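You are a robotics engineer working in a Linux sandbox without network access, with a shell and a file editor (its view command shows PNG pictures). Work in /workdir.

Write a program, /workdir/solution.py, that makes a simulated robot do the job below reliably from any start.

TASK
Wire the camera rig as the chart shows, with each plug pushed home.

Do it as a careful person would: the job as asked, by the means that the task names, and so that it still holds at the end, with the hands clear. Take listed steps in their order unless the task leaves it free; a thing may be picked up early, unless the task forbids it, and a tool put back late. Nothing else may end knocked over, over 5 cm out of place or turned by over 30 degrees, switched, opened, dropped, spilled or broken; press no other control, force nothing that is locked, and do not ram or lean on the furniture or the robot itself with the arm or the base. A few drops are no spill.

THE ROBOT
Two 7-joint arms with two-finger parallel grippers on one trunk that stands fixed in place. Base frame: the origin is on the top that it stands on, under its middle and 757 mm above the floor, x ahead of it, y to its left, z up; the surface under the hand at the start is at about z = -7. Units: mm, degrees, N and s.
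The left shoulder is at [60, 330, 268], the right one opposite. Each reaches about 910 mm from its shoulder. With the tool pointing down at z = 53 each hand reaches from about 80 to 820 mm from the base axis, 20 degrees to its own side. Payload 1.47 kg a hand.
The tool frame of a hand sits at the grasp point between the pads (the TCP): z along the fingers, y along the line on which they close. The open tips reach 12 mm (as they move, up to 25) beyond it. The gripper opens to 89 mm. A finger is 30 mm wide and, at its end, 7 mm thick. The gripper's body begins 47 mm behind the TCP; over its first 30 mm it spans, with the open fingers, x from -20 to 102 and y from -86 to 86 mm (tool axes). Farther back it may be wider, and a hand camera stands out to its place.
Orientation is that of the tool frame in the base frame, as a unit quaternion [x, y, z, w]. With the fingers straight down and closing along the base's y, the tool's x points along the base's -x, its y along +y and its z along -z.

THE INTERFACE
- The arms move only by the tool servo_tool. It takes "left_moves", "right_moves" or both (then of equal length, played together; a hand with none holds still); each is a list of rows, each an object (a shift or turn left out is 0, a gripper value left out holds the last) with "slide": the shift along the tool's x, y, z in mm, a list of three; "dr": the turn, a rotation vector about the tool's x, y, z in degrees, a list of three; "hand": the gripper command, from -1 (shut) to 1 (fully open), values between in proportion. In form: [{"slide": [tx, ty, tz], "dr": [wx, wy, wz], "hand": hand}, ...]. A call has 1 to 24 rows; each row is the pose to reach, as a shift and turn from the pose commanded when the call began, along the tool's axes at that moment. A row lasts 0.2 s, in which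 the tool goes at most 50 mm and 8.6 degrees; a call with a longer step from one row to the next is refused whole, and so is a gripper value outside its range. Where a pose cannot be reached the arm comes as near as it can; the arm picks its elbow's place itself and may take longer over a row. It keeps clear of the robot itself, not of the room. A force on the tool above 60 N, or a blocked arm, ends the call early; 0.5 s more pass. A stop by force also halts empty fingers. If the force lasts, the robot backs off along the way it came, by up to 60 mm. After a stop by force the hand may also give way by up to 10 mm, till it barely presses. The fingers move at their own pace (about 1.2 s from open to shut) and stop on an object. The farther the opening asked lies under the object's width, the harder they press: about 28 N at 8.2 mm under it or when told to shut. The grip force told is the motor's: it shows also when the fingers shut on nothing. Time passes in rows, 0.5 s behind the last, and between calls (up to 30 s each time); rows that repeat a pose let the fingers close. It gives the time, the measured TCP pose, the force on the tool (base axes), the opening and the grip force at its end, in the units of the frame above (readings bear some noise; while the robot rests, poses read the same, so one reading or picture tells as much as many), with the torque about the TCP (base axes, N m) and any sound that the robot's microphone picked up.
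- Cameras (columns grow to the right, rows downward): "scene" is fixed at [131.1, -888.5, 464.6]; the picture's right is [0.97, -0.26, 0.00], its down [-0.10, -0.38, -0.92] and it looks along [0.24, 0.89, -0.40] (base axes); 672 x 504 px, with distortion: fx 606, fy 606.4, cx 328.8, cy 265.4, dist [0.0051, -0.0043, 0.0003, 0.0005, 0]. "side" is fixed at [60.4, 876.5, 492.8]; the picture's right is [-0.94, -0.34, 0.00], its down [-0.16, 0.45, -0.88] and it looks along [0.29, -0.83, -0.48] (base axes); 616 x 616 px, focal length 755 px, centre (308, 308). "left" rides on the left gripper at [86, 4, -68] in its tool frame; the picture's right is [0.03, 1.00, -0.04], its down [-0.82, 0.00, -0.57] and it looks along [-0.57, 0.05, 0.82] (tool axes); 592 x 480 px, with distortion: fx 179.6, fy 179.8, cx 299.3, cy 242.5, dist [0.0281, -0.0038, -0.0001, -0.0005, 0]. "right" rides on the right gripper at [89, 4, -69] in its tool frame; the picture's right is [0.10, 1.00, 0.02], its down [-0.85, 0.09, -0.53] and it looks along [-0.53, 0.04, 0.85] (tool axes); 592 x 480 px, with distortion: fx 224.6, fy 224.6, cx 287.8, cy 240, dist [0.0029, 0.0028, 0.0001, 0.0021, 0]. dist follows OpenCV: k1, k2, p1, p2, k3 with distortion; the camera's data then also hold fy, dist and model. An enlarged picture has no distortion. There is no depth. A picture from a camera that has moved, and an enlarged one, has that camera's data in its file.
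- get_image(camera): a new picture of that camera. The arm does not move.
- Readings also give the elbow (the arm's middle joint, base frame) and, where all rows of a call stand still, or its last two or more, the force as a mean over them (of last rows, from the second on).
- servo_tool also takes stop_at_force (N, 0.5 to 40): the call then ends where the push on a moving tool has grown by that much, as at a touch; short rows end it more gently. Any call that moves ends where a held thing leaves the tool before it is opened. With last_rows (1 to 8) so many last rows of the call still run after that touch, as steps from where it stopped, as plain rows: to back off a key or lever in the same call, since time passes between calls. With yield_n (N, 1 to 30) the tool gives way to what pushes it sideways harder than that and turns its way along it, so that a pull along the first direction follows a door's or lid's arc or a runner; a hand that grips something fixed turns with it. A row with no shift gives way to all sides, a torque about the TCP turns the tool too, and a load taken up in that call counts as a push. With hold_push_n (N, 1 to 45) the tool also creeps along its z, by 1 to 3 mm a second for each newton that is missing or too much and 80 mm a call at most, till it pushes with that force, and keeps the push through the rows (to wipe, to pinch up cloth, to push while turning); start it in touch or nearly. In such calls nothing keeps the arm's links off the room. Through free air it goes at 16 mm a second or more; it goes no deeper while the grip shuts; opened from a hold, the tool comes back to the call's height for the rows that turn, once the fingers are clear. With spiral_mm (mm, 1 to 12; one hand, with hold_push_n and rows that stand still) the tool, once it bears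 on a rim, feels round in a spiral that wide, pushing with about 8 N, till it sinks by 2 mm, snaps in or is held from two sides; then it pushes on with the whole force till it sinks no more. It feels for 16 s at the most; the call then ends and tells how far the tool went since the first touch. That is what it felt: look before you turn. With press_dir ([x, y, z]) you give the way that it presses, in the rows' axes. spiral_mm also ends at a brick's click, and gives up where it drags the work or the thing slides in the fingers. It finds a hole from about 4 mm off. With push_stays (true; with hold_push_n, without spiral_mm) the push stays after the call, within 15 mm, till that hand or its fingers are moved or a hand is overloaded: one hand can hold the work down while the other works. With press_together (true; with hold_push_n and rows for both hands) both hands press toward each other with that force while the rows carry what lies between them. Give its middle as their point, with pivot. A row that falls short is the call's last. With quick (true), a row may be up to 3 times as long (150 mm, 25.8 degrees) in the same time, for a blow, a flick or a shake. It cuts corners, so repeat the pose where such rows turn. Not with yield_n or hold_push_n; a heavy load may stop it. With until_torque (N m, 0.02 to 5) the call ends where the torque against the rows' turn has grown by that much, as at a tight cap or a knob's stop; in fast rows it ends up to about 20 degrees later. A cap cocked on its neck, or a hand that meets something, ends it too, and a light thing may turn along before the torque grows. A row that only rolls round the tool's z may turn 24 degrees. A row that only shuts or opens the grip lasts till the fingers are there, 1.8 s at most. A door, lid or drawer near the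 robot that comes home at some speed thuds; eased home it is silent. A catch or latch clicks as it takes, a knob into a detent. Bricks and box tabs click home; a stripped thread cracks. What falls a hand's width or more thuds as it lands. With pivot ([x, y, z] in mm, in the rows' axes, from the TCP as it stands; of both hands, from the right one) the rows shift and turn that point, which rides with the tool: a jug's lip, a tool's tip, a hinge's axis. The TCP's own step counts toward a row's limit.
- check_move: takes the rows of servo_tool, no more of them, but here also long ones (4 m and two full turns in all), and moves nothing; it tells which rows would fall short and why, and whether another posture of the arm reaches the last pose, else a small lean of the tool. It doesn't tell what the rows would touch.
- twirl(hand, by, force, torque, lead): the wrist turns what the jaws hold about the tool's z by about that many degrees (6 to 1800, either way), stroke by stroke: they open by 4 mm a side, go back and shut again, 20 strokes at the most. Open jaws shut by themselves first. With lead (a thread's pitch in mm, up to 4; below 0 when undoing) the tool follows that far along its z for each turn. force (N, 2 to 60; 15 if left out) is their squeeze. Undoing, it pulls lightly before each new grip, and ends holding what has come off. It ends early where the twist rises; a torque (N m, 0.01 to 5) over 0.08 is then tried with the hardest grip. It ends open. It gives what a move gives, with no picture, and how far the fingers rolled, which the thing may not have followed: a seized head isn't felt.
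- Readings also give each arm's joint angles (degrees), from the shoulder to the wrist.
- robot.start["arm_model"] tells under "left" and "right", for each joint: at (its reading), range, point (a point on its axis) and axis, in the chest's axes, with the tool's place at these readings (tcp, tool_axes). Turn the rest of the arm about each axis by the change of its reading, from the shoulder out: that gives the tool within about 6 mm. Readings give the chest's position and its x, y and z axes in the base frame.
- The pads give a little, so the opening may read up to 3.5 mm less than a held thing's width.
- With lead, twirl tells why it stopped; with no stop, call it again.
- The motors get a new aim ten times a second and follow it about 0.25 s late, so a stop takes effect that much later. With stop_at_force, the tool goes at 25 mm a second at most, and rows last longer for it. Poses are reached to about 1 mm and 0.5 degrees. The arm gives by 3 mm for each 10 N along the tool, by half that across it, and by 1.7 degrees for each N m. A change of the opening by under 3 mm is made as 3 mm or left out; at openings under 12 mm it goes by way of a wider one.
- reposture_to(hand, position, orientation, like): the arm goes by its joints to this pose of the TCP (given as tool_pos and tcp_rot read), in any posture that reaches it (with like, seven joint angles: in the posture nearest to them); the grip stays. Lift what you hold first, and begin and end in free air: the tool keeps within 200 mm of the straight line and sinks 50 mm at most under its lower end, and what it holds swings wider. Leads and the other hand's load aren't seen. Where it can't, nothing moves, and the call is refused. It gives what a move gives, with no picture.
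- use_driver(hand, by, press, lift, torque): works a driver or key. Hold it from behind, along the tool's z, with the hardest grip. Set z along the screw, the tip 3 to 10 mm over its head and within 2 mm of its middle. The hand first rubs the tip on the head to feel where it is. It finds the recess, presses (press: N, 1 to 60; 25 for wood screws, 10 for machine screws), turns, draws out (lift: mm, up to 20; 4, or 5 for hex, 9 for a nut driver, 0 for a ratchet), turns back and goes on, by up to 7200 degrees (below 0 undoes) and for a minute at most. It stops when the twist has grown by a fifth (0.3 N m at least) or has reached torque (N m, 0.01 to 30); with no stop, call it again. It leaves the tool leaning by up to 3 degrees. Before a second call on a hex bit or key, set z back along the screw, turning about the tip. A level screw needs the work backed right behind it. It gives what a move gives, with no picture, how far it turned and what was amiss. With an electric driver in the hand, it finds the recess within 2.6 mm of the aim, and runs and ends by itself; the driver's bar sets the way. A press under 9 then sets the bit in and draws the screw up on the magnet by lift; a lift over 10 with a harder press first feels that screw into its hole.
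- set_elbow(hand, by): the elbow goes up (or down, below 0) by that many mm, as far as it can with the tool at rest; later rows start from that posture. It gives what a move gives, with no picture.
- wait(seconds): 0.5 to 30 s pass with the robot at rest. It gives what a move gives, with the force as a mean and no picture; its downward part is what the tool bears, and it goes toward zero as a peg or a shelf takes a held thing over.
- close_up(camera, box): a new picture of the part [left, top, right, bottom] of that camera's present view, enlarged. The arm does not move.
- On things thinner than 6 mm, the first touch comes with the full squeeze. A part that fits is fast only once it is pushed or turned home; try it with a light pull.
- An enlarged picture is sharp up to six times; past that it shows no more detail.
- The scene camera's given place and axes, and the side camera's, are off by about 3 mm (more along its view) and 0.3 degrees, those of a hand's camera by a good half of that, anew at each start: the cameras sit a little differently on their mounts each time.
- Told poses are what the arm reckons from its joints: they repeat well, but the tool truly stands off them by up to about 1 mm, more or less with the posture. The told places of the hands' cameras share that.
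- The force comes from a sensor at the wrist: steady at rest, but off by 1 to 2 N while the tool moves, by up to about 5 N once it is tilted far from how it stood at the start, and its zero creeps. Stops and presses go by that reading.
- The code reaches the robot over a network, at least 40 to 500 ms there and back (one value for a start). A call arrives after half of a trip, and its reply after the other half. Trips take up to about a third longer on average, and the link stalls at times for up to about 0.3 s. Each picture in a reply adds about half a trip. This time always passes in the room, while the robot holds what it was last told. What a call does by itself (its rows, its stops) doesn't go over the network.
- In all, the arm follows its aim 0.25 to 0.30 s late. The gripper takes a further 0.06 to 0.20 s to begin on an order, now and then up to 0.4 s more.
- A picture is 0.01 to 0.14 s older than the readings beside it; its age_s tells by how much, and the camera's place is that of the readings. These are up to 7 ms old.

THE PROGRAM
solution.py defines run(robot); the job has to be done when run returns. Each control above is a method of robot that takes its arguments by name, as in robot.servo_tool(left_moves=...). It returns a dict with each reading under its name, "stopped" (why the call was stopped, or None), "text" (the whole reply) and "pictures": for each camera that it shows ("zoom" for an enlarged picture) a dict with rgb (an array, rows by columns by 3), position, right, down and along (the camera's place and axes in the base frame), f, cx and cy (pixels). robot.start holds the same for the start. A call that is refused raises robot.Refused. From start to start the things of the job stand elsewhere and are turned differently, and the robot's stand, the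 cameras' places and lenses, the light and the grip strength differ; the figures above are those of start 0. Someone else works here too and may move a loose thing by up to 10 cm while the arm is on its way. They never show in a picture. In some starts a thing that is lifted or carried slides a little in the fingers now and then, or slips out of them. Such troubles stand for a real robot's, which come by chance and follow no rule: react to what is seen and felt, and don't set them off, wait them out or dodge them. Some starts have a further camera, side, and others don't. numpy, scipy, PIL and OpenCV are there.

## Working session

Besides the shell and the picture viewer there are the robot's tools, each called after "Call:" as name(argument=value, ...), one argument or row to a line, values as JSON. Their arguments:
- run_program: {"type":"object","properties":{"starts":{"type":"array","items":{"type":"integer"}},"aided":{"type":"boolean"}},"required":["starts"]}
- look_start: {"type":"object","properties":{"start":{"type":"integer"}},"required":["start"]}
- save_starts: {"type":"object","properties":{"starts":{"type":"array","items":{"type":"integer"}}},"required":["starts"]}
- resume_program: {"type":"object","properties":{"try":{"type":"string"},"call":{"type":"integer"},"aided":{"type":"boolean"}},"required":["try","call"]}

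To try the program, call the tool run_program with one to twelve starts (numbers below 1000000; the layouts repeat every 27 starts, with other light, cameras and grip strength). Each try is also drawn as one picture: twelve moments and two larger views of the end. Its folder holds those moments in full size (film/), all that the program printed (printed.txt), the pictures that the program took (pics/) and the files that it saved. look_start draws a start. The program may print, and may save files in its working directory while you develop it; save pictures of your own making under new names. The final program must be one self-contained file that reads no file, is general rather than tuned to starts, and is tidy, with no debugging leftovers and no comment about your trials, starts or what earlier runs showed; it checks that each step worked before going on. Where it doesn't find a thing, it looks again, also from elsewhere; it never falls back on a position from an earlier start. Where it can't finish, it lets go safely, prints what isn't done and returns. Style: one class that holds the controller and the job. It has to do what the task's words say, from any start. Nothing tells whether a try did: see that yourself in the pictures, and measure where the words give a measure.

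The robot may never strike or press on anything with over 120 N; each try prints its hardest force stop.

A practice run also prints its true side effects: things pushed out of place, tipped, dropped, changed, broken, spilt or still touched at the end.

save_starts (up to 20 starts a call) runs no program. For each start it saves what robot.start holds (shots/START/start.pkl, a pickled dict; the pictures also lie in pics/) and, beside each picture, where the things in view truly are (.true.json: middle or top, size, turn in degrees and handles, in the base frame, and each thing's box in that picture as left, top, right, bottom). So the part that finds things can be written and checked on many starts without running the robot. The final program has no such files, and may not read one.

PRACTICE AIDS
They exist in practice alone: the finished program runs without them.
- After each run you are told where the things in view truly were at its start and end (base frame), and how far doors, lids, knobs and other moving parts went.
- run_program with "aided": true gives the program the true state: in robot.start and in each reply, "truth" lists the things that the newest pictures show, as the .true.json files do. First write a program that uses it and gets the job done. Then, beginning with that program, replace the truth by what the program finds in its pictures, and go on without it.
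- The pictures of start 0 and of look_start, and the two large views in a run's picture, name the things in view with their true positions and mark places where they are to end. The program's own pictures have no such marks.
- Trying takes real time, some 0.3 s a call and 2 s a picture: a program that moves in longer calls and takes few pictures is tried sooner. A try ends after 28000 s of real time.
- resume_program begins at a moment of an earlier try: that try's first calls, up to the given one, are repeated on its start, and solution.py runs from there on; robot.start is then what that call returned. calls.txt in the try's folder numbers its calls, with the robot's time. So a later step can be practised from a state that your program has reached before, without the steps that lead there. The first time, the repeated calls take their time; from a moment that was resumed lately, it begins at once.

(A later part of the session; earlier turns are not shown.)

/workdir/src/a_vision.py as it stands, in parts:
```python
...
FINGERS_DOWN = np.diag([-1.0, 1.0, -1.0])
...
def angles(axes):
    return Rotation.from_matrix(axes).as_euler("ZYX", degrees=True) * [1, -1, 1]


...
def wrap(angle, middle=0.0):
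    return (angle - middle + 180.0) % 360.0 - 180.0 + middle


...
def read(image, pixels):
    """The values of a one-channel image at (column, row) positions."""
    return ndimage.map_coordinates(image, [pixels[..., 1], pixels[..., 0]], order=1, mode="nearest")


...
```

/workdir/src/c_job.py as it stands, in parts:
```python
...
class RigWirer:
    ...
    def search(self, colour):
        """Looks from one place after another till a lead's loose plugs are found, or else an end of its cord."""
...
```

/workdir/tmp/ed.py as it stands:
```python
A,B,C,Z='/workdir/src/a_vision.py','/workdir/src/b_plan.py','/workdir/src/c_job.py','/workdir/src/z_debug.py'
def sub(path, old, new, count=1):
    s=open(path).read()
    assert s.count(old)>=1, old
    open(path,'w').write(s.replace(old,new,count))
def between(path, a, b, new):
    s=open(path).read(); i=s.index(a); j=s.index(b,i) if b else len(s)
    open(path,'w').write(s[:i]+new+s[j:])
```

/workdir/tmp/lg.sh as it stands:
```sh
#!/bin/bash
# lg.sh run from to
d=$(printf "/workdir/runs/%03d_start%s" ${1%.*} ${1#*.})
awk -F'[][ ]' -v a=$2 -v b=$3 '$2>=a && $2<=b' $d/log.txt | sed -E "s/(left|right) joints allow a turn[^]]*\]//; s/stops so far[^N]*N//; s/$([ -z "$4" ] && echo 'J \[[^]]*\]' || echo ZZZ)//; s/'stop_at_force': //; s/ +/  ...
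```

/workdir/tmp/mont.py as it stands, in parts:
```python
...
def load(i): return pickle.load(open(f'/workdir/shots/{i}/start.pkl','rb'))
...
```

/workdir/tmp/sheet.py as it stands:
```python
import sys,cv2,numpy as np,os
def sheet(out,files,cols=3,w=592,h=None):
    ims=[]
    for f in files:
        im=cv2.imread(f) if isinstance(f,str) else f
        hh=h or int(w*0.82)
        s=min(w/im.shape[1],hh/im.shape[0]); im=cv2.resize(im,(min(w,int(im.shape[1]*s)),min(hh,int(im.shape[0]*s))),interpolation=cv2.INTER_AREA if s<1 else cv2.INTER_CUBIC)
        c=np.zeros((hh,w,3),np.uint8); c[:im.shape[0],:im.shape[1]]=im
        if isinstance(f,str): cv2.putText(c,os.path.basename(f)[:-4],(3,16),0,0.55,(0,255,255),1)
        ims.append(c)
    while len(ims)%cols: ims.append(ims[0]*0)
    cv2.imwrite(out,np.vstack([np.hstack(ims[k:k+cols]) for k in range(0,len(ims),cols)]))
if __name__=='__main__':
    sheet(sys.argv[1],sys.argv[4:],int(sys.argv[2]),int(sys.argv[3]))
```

```bash
cd /workdir && grep -A14 EXC runs/017_start52/log.txt | cut -c1-160 | tail -12; sed -n 179,182p runs/017_start52/calls.txt | cut -c1-300; for r in "417 470"; do tmp/lg.sh 17.52 $r j| grep -v "free_place\|search" | cut -c1-210; echo; done
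```

```text
                ~~~~^^^^
  File "solution.py", line 1552, in method
    _D['where'].append(name); r = fn(self, *a, **k); _D['where'].pop()
                                  ~~^^^^^^^^^^^^^^^
  File "solution.py", line 1422, in wire
    self.plug_in(plug, socket)
    ~~~~~~~~~~~~^^^^^^^^^^^^^^
  File "solution.py", line 1552, in method
    _D['where'].append(name); r = fn(self, *a, **k); _D['where'].pop()
                                  ~~^^^^^^^^^^^^^^^
  File "solution.py", line 1362, in plug_in
    if way.direct and self.insert(way, socket):
179 317.4 s servo_tool
180 318.7 s servo_tool
181 320.7 s servo_tool
182 325.3 s servo_tool
[417 808] > plug_in [{colour=yellow pose=[ 405.2 -411.5 6. -7.8 0. 0. ] score=1.16} {name=LOAD CELL colour=yellow place=[ 425.2 -397.5 33. ] filled=False}]
[418 812] . r 9 [360.2 -399.7 150.4] F [-0.7 -0.5 0.7] w 27.6 0.1 J [37 -39 -49 154 -34 59 -137]
[419 812] landing 4 [0. 0. 0.] 9.0
[421 813] . r 1 [360.4 -399.7 150.4] F [-0.6 -0.5 0.7] w 16.4 0.1 J [37 -39 -49 154 -34 59 -137]
[422 815] . r 5 [365.8 -392.3 46.8] F [-0.3 -0.6 1.4] w 16.4 0.0 J [52 -18 -70 159 -34 32 -142]
[423 817] . r 9 {4.0} [365.5 -391.4 25.3] F [-0.5 -0.6 1.1] w 16.4 0.0 J [63 -11 -81 160 -27 24 -148]
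[424 818] . r 1 [365.9 -390.0 25.4] F [0.6 3.3 1.0] w 5.9 20.1 J [64 -11 -81 160 -27 24 -148]
[425 820] . r 1 [366.4 -391.6 25.3] F [-0.5 -0.1 1.2] w 16.8 0.0 J [64 -11 -81 160 -27 24 -148]
[426 825] . r 14 {np.float64(6.0)} [365.3 -391.4 149.6] F [-0.6 -0.1 1.0] w 16.8 0.1 J [40 -38 -50 153 -34 59 -140]
[426 825] < grip False
[426 825] < fetch None
[427 828] . r 9 [328.6 -149.6 379.0] F [-0.8 0.0 1.0] w 16.8 0.1 J [63 -26 -24 113 -4 96 -134]
[429 828] > plug_in [{colour=yellow pose=[ 405.2 -413. 6. -6.7 0. 0. ] score=1.13} {name=LOAD CELL colour=yellow place=[ 425.2 -397.5 33. ] filled=False}]
[430 832] . r 9 [345.1 -386.9 148.8] F [-0.5 -0.2 1.0] w 16.8 0.2 J [32 -40 -43 157 -31 59 -118]
[431 832] landing 1 [0. 0. 0.] 9.0
[433 833] . r 1 [345.2 -387.0 148.9] F [-0.5 -0.2 0.9] w 16.8 0.0 J [32 -40 -43 157 -31 59 -118]
[434 835] . r 5 [348.3 -385.8 47.2] F [-0.6 -0.3 1.1] w 16.8 0.1 J [41 -18 -59 163 -32 31 -123]
[435 838] . r 9 {4.0} [349.7 -385.4 25.0] F [-0.4 -0.2 1.1] w 16.8 0.2 J [48 -11 -65 164 -25 23 -128] stopped in row 9 FORCE
[436 839] . r 1 [350.3 -384.7 25.7] F [2.5 1.4 1.1] w 2.8 21.3 J [48 -11 -65 164 -26 23 -128]
[436 839] < grip True
[436 839] < fetch {hand=right grip=[ 349.2 -385.6 24.8 -44.7 0. 0. ] part=cord direct=False roll=0.00 back_out=0 behind=66.30 drag=False cost=11.59 slide=0.00}
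[437 840] . r 5 {6.0} [349.8 -385.2 27.2] F [3.0 1.2 0.5] w 2.8 21.3 J [46 -12 -64 164 -28 23 -127] stopped in row 2 FORCE
[437 840] > lay_down [right [ 298.1 -335.9 25.8 -43.2 0. 0. ] [ 349.8 -385.2 27.2 -44.2 0.6 0.5]]
[438 842] . r 10 {10.0} [350.3 -384.2 37.8] F [6.2 1.8 -4.0] w 2.8 20.9 J [44 -15 -61 163 -30 27 -125] stopped in row 2 FORCE
[439 844] . r 10 {10.0} [350.5 -384.2 41.4] F [8.1 1.6 -7.9] w 2.8 20.7 J [43 -16 -61 163 -30 29 -126] stopped in row 2 FORCE
[440 845] . r 9 {10.0} [350.7 -384.5 43.0] F [8.9 1.3 -9.1] w 2.8 20.9 J [42 -17 -60 163 -31 29 -125] stopped in row 1 FORCE
[440 845] < carry False
[441 846] . r 6 {10.0} [351.0 -384.5 43.8] F [9.4 1.3 -10.9] w 2.8 20.9 J [42 -17 -60 163 -30 30 -125] stopped in row 1 FORCE
[442 847] . r 6 {10.0} [350.9 -384.5 44.5] F [10.3 1.9 -12.0] w 2.8 20.4 J [42 -17 -60 163 -30 30 -125] stopped in row 1 FORCE
[443 848] . r 6 {10.0} [351.2 -384.5 44.9] F [9.9 1.7 -11.7] w 2.8 20.9 J [42 -17 -60 163 -30 30 -126] stopped in row 1 FORCE
[443 848] < carry False
[444 850] . r 6 {10.0} [349.9 -385.6 31.3] F [2.8 0.0 1.6] w 2.8 20.9 J [45 -13 -62 164 -28 24 -127]
[445 852] . r 1 [347.8 -385.6 30.3] F [-0.7 0.1 1.0] w 37.4 0.0 J [45 -13 -63 164 -28 25 -127]
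[446 857] . r 12 {np.float64(6.0)} [348.2 -384.9 150.0] F [-0.8 -0.1 0.9] w 37.4 0.0 J [32 -40 -43 156 -30 58 -122]
[447 860] . r 9 [329.7 -148.9 378.5] F [-1.1 0.3 1.1] w 37.4 0.0 J [62 -25 -24 113 -4 97 -134]
[449 860] > plug_in [{colour=yellow pose=[ 404.8 -411.3 6. 2.8 0. 0. ] score=1.12} {name=LOAD CELL colour=yellow place=[ 425.2 -397.5 33. ] filled=False}]
[450 863] . r 9 [349.4 -389.1 148.5] F [-0.5 -0.2 1.0] w 37.4 0.2 J [30 -38 -42 156 -28 57 -111]
[451 863] landing 1 [0. 0. 0.] 9.0
[453 865] . r 1 [349.1 -389.1 149.0] F [-0.6 -0.1 1.1] w 16.8 0.1 J [30 -38 -41 156 -29 57 -111]
[454 866] . r 5 [353.0 -387.2 47.5] F [-1.6 0.2 1.8] w 16.8 0.0 J [38 -16 -54 163 -27 29 -114]
[455 870] . r 10 {4.0} [351.8 -388.7 25.2] F [-1.1 1.2 2.7] w 16.8 0.0 J [43 -9 -59 164 -21 22 -120] stopped in row 10 FORCE
[456 871] . r 1 [352.5 -387.3 24.9] F [0.4 2.7 1.5] w 2.8 20.8 J [44 -8 -60 164 -19 22 -121]
[456 871] < grip True
[456 871] < fetch {hand=right grip=[ 351.5 -388.1 24.8 -57.2 0. 0. ] part=cord direct=False roll=0.00 back_out=0 behind=66.30 drag=False cost=12.43 slide=0.00}
[457 872] . r 5 {6.0} [351.2 -387.6 27.0] F [1.3 1.4 1.3] w 2.8 20.4 J [42 -10 -59 164 -22 22 -119] stopped in row 2 FORCE
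[457 872] > lay_down [right [ 305.3 -331.4 25.8 -65.2 0. 0. ] [ 351.2 -387.6 27. -57. 0.3 0.6]]
[458 874] . r 10 {10.0} [352.2 -386.8 39.1] F [5.2 2.7 -4.0] w 2.8 20.5 J [39 -14 -56 163 -25 27 -117] stopped in row 2 FORCE
[459 875] . r 10 {10.0} [352.3 -386.3 41.9] F [7.3 3.0 -8.1] w 2.8 20.9 J [39 -14 -56 163 -25 28 -117] stopped in row 1 FORCE
[459 875] < carry False
[460 876] . r 6 {10.0} [352.6 -386.3 43.2] F [8.3 2.9 -9.7] w 2.8 20.8 J [39 -15 -56 163 -25 28 -117] stopped in row 1 FORCE
[461 877] . r 6 {10.0} [352.4 -386.3 43.8] F [9.7 3.5 -11.6] w 2.8 20.5 J [38 -15 -55 163 -26 28 -117] stopped in row 1 FORCE
[462 878] . r 6 {10.0} [352.4 -385.9 44.9] F [11.0 3.0 -13.4] w 2.8 21.2 J [38 -15 -55 163 -26 29 -116] stopped in row 1 FORCE
[462 878] < carry False
[463 880] . r 6 {10.0} [351.5 -388.2 30.8] F [1.7 1.2 2.0] w 2.8 20.9 J [41 -11 -58 164 -22 24 -119]
[464 883] . r 1 [349.9 -387.3 29.9] F [-0.7 -0.1 1.0] w 37.4 0.0 J [40 -11 -58 164 -23 23 -118]
[465 888] . r 13 {np.float64(6.0)} [349.8 -387.5 150.3] F [-0.5 -0.3 0.9] w 37.4 0.0 J [29 -38 -40 157 -28 57 -112]
[466 891] . r 9 [329.4 -150.4 379.4] F [-0.6 0.1 1.2] w 37.4 0.1 J [62 -25 -24 113 -3 97 -134]
[469 895] . r 12 [282.0 -590.4 279.2] F [-0.2 -0.5 1.6] w 37.4 0.0 J [27 -55 -52 130 -40 91 -130]
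[470 899] . l 13 [356.1 150.5 379.8] F [-0.5 0.9 -0.2] w 27.6 0.0 J [51 -19 -18 108 -1 97 -150]
```

```bash
cd /workdir && grep -n "^\[179 " runs/017_start52/log.txt | cut -c150-600; tmp/lg.sh 17.52 181 186 j | grep '^\[' | cut -c1-200; cat > tmp/t32.py <<'E'
exec(open('/workdir/tmp/dev.py').read())
import re
M=pickle.load(open('shots/0/start.pkl','rb'))['arm_model']
def fk(h,J):
    m=M[h]; R=np.eye(3)
    js=m['joints'] if 'joints' in m else m
    for j,a in zip(js,J): R=R@Rotation.from_rotvec(np.array(j['axis'])*(a-j['at']),degrees=True).as_matrix()
    return R@np.array(m['tool_axes']).T
print({k:(type(v).__name__) for k,v in M['left'].items()})
A=[]
for run in sorted(glob.glob('runs/01[267]_*')):
    prev=None
    for l in open(run+'/log.txt'):
        if '   . ' in l:
            h='left' if ' . l' in l else 'right'; J=eval(re.search(r'J (\[.*?\])',l)[1]); a=angles(fk(h,J)@FINGERS_DOWN)
            if 'hold_push' in l:
                d=wrap(a-prev); A.append(d)
                if np.abs(d).max()>3.5: print(run,l.split()[0],d,J,re.search(r'touch: (\[.*?\])',l)[1])
            prev=a
print(len(A),np.mean(A,0),np.std(A,0))
E
python tmp/t32.py
```

```text
75] the right tool went since the first touch: [10.8, -2.4, -0.8]
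[181 319] . r 19 {10.0} [401.1 -396.8 53.1] F [-5.2 0.4 3.0] w 12.2 20.9 J [85 -14 -99 146 -19 41 -174] stopped in row 3 FORCE
[182 321] . r 1 [401.1 -396.8 53.1] F [0.1 0.5 0.6] w 37.4 0.1 J [85 -14 -99 146 -19 42 -174]
[183 325] . r 11 {np.float64(6.0)} [404.3 -397.6 149.8] F [0.1 0.4 0.5] w 37.4 0.2 J [60 -30 -68 139 -27 64 -165]
[184 328] . r 9 [280.7 -591.9 279.7] F [0.4 0.1 0.4] w 37.4 0.1 J [16 -46 -49 131 -33 84 -138]
[184 328] > wire [white]
[185 332] . r 13 [327.7 -149.9 379.1] F [-0.2 0.8 0.3] w 37.4 0.1 J [48 -24 -14 113 0 97 -139]
{'at': 'list', 'range': 'list', 'point': 'list', 'axis': 'list', 'slides': 'list', 'tcp': 'list', 'tool_axes': 'list'}Traceback (most recent call last):
  File "/workdir/tmp/t32.py", line 15, in <module>
    h='left' if ' . l' in l else 'right'; J=eval(re.search(r'J (\[.*?\])',l)[1]); a=angles(fk(h,J)@FINGERS_DOWN)
                                                                                           ~~^^^^^
  File "/workdir/tmp/t32.py", line 7, in fk
    for j,a in zip(js,J): R=R@Rotation.from_rotvec(np.array(j['axis'])*(a-j['at']),degrees=True).as_matrix()
                                                            ~^^^^^^^^
TypeError: string indices must be integers, not 'str'
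```

```bash
cd /workdir && python - <<'E'
exec(open('/workdir/tmp/ed.py').read())
between('tmp/t32.py',"    js=m[","    return R@","    for ax,at,a in zip(m['axis'],m['at'],J): R=R@Rotation.from_rotvec(np.array(ax)*(a-at),degrees=True).as_matrix()\n")
E
python tmp/t32.py
```

```text
{'at': 'list', 'range': 'list', 'point': 'list', 'axis': 'list', 'slides': 'list', 'tcp': 'list', 'tool_axes': 'list'}
runs/012_start11 [169 [ 0.28 -4.18 -0.94] [-53, 33, 61, 126, -39, 48, -154] [3.6, -0.4, 2.6]
runs/012_start11 [336 [-1.25 -4.54  0.31] [-42, 52, 74, 118, -56, 64, -128] [3.4, -1.0, 1.9]
runs/012_start15 [52 [-0.96 -6.06 -0.27] [102, -16, -112, 141, -23, 42, -167] [21.6, 0.9, -0.9]
runs/012_start17 [52 [-1.19 -3.82  0.98] [38, 14, -18, 134, 8, 36, -170] [4.1, -0.1, 1.9]
runs/016_start16 [161 [-0.85 -5.19  0.35] [7, 15, 11, 130, -3, 40, -164] [2.7, 1.0, 2.2]
runs/016_start16 [430 [-0.4  -3.86 -0.79] [167, -46, -119, 111, -46, 57, -115] [5.1, 1.0, 1.5]
runs/016_start19 [188 [-0.31 -3.36  3.61] [120, -48, -110, 120, -59, 61, -152] [2.5, -1.5, 1.8]
runs/016_start19 [362 [ 1.76 -0.23  3.73] [-23, 43, 64, 118, -52, 56, -123] [3.0, -2.5, -0.4]
runs/016_start22 [272 [-1.6  -3.76  0.78] [138, -42, -106, 130, -50, 53, -107] [2.6, 1.2, 1.5]
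runs/016_start24 [153 [-0.52 -3.61 -0.15] [-20, 29, 57, 128, -34, 44, -135] [3.1, -0.7, 2.9]
runs/016_start26 [101 [-0.42 -3.7  -0.43] [-18, 18, 34, 130, -15, 39, -156] [3.5, -0.1, 1.8]
runs/016_start26 [155 [-1.   -4.24 -0.34] [169, -53, -117, 103, -50, 62, -112] [3.2, 1.0, 1.9]
runs/017_start32 [115 [-0.14 -3.95 -0.14] [0, 12, 9, 134, -3, 37, -172] [2.5, 0.9, 1.9]
runs/017_start34 [115 [-0.88 -5.73 -1.27] [119, -20, -108, 142, -26, 39, -140] [4.8, 2.0, 1.4]
runs/017_start34 [234 [-1.26 -4.24 -0.01] [-31, 23, 42, 125, -23, 44, -162] [2.3, 1.5, 2.4]
runs/017_start34 [402 [-1.   -1.89  3.77] [-61, 35, 60, 125, -40, 46, -163] [4.1, 0.7, 0.3]
runs/017_start35 [106 [ 1.56 -9.38 -0.26] [96, -16, -112, 144, -24, 42, -167] [11.5, -2.2, -4.5]
runs/017_start37 [225 [-0.47 -4.01  0.4 ] [128, -33, -105, 138, -46, 47, -134] [2.4, 0.4, 1.7]
runs/017_start40 [106 [-1.14 -4.26 -0.56] [145, -26, -110, 139, -34, 40, -114] [2.5, 1.9, 2.2]
runs/017_start40 [245 [ 0.69 -6.58 -0.12] [117, -18, -110, 142, -26, 42, -159] [9.5, 0.8, 2.0]
runs/017_start43 [155 [-0.5  -3.56 -1.37] [4, 14, 16, 131, -7, 39, -159] [2.6, 2.5, 1.5]
runs/017_start43 [326 [-1.97 -7.77  0.07] [101, -17, -112, 141, -24, 44, -167] [14.5, 2.0, -6.6]
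runs/017_start52 [179 [ 1.14 -8.94  2.81] [88, -13, -102, 146, -17, 42, -175] [10.8, -2.4, -0.8]
runs/017_start52 [237 [-3.58 -4.34 -0.97] [4, 41, 49, 106, -34, 53, -120] [4.0, 1.8, 2.1]
257 [-0.12 -1.54  0.01] [1.08 1.56 1.2 ]
```

```bash
cd /workdir && python tmp/show.py a 5 380 380 017.41:118c,137c,156c,175c,126f,270c,290c,307c,326c,341p 017.51:348c 017.33:130c 017.37:182c 017.54:318c 017.32:566c; tmp/lg.sh 17.41 118 131 | grep -v "free_place\|search" | cut -c1-150;  tmp/lg.sh 17.41 270 283 | grep -v "free_place\|search" | cut -c1-150; tmp/lg.sh 17.33 136 146 j| grep -v "free_place\|search" | cut -c1-250; tmp/lg.sh 17.32 571 580 j| grep -v "free_place\|search" | cut -c1-250
```

```text
[118 224] fit close_look [-3.9 -0.4 -0.8 0.3 -2. -1. ] 0.71 true None
[118 224] < close_look {colour=white pose=[ 410.6 -103.2 -4.6 37.5 0. -1. ]}
[118 224] landing 327 [40. 0. 0.] 9.0
[120 226] . r 1 [356.3 -43.8 138.5] F [0.7 0.0 -0.3] w 25.2 0.1 
[121 229] . r 7 [427.2 -89.8 37.5] F [0.3 0.4 -0.4] w 25.2 0.1 
[122 232] . r 9 {4.0} [426.9 -89.0 16.1] F [0.4 0.2 0.0] w 25.2 0.0 stopped in row 9 FORCE
[123 234] . r 7 {10.0} [401.9 -107.7 16.2] F [0.7 0.3 -0.2] w 25.2 0.1 
[124 235] . r 1 [402.3 -107.6 16.4] F [0.7 0.1 0.9] w 18.5 27.8 
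[124 235] < grip True
[124 235] < fetch {hand=right grip=[ 403.5 -108.6 15.1 37.5 0. 0. ] part=body direct=True roll=0.00 back_out=0 behind=0 drag=False cost=0.45 slide=-30
[125 243] . r 12 {10.0} [382.4 -201.5 41.6] F [0.6 0.0 -0.5] w 18.5 27.8 
[125 243] < carry True
[126 243] fit look_in_hand [-14.9 -0.1 -1.7 -0.7 -5.5 -0.5] 0.52 true None
[126 243] < look_in_hand None
[126 243] < insert False
[126 243] > lay_down [right [ 383.7 -218.6 15.1 -8.7 0. 0. ] [ 402.3 -107.6 16.4 37.8 -0.1 -0.3]]
[127 248] . r 6 {10.0} [383.9 -219.1 27.2] F [0.8 0.5 -0.6] w 18.5 27.9 
[127 248] < carry True
[128 249] . r 4 {10.0} [383.6 -218.5 16.4] F [0.6 0.3 -0.4] w 18.5 28.1 
[129 251] . r 1 [383.7 -218.7 16.5] F [0.5 0.3 -0.3] w 38.4 0.1 
[130 256] . r 13 {np.float64(6.0)} [383.9 -218.8 139.2] F [0.6 0.2 -0.6] w 38.4 0.0 
[131 258] . r 7 [359.9 -151.0 369.6] F [0.2 0.5 -0.1] w 38.4 0.1 
[270 556] . r 1 [393.3 -173.4 138.9] F [0.6 0.1 -0.4] w 12.0 0.2 
[271 558] . r 5 [390.4 -169.6 36.0] F [0.9 0.4 0.2] w 12.0 0.3 
[272 560] . r 9 {4.0} [390.5 -169.4 20.8] F [1.4 0.1 1.7] w 12.5 0.0 stopped in row 9 FORCE
[273 561] . r 2 [388.2 -169.6 58.7] F [0.9 0.0 -0.4] w 12.0 0.1 
[274 562] . r 1 [388.7 -169.4 58.5] F [0.5 0.1 -0.4] w 18.0 0.0 
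[275 566] . r 10 {np.float64(6.0)} [388.4 -169.3 139.2] F [0.7 0.0 -0.5] w 18.0 0.1 
[275 566] < grip False
[275 566] < fetch None
[276 572] . r 22 [324.9 -419.7 223.3] F [0.6 0.1 -0.4] w 18.0 0.0 
[277 575] . r 15 [279.7 -590.3 279.4] F [0.4 0.1 -0.5] w 18.0 0.1 
[278 580] . l 13 [403.5 147.6 369.1] F [-0.2 0.0 0.3] w 88.8 0.1 
[281 584] . l 13 [280.4 587.9 280.7] F [-0.1 0.0 0.1] w 88.8 0.0 
[282 588] . r 12 [359.4 -151.3 368.8] F [0.4 0.1 0.1] w 18.0 0.0 
[283 592] . r 0 [359.0 -151.6 369.3] F [0.4 -0.1 -0.1] w 18.0 0.1 
[136 268] . l 15 {10.0} [305.8 241.2 76.3] F [4.2 -4.6 -1.1] w 13.3 27.5 J [18 -26 2 171 2 35 -152] stopped in row 12 FORCE
[137 270] . l 6 {10.0} [308.6 250.4 77.7] F [5.3 -6.7 -1.3] w 13.3 28.4 J [17 -28 1 171 2 34 -152] stopped in row 3 FORCE
[138 271] . l 5 {10.0} [309.8 254.9 77.2] F [5.8 -8.2 -1.2] w 13.3 28.1 J [16 -28 0 172 1 33 -153] stopped in row 2 FORCE
[138 271] < carry False
[138 271] < insert False
[138 271] > lay_down [left [333.5 241.4 20.3 14.3 0. 0. ] [329. 98.7 20.9 -9.5 0. -0.1]]
[139 275] . l 6 {10.0} [329.8 243.9 30.2] F [0.6 -0.4 0.1] w 13.3 27.5 J [16 -9 2 166 0 23 -148]
[140 280] . l 7 {10.0} [333.3 241.5 32.2] F [0.5 -0.1 0.1] w 13.3 28.1 J [17 -8 1 166 0 23 -148]
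[140 280] < carry True
[141 281] . l 4 {10.0} [334.0 241.1 22.6] F [0.6 -0.2 0.2] w 13.3 28.3 J [17 -6 1 166 0 20 -148]
[142 283] . l 1 [333.6 241.2 22.3] F [0.0 -0.1 0.1] w 37.7 0.1 J [17 -6 1 166 0 20 -148]
[143 288] . l 14 {np.float64(6.0)} [333.3 241.0 144.1] F [0.1 -0.1 -0.2] w 37.7 0.1 J [16 -30 2 160 2 51 -149]
[144 290] . l 7 [323.9 138.4 373.9] F [0.4 -0.3 0.0] w 37.7 0.0 J [23 -23 6 115 8 95 -137]
[146 290] > plug_in [{colour=red pose=[315. 59.8 0.6 -13.7 0. 0. ] score=1.34} {name=STOP colour=red place=[468.5 38.5 26.2] filled=False}]
[571 1208] . l 17 {10.0} [398.1 106.6 70.5] F [2.2 5.7 -1.5] w 17.5 27.3 J [136 -20 -103 140 -32 40 -116] stopped in row 15 FORCE
[572 1210] . l 5 {10.0} [400.6 102.6 70.8] F [2.4 7.3 -1.2] w 17.5 28.8 J [138 -21 -105 139 -33 41 -116] stopped in row 3 FORCE
[573 1212] . l 4 {10.0} [403.3 99.4 69.9] F [2.3 8.7 -1.4] w 17.5 27.6 J [140 -22 -106 138 -34 42 -116] stopped in row 3 FORCE
[573 1212] < carry False
[573 1212] < insert False
[573 1212] > lay_down [left [391.3 264.7 18.4 3. 0. 0. ] [354.8 301.8 19.2 54.1 0.1 0.1]]
[574 1221] . l 13 {10.0} [389.1 260.3 31.4] F [0.0 0.2 -0.3] w 17.5 28.0 J [100 -23 -95 154 -45 33 -132]
[575 1225] . l 7 {10.0} [391.6 264.8 29.1] F [-0.2 0.3 -0.2] w 17.5 27.5 J [101 -23 -97 153 -45 33 -133]
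[575 1225] < carry True
[576 1227] . l 4 {10.0} [391.5 265.0 20.8] F [0.1 0.3 0.1] w 17.5 28.1 J [105 -23 -102 153 -47 31 -132]
[577 1228] . l 1 [391.4 264.9 20.8] F [0.3 0.1 -0.1] w 37.6 0.0 J [105 -23 -102 153 -47 31 -132]
[578 1234] . l 14 {np.float64(6.0)} [391.4 264.9 142.8] F [0.4 0.3 -0.3] w 37.6 0.1 J [74 -38 -61 148 -38 59 -135]
[579 1237] . l 7 [363.4 150.7 372.5] F [0.0 0.0 -0.1] w 37.6 0.1 J [87 -27 -44 109 -12 96 -131]
```

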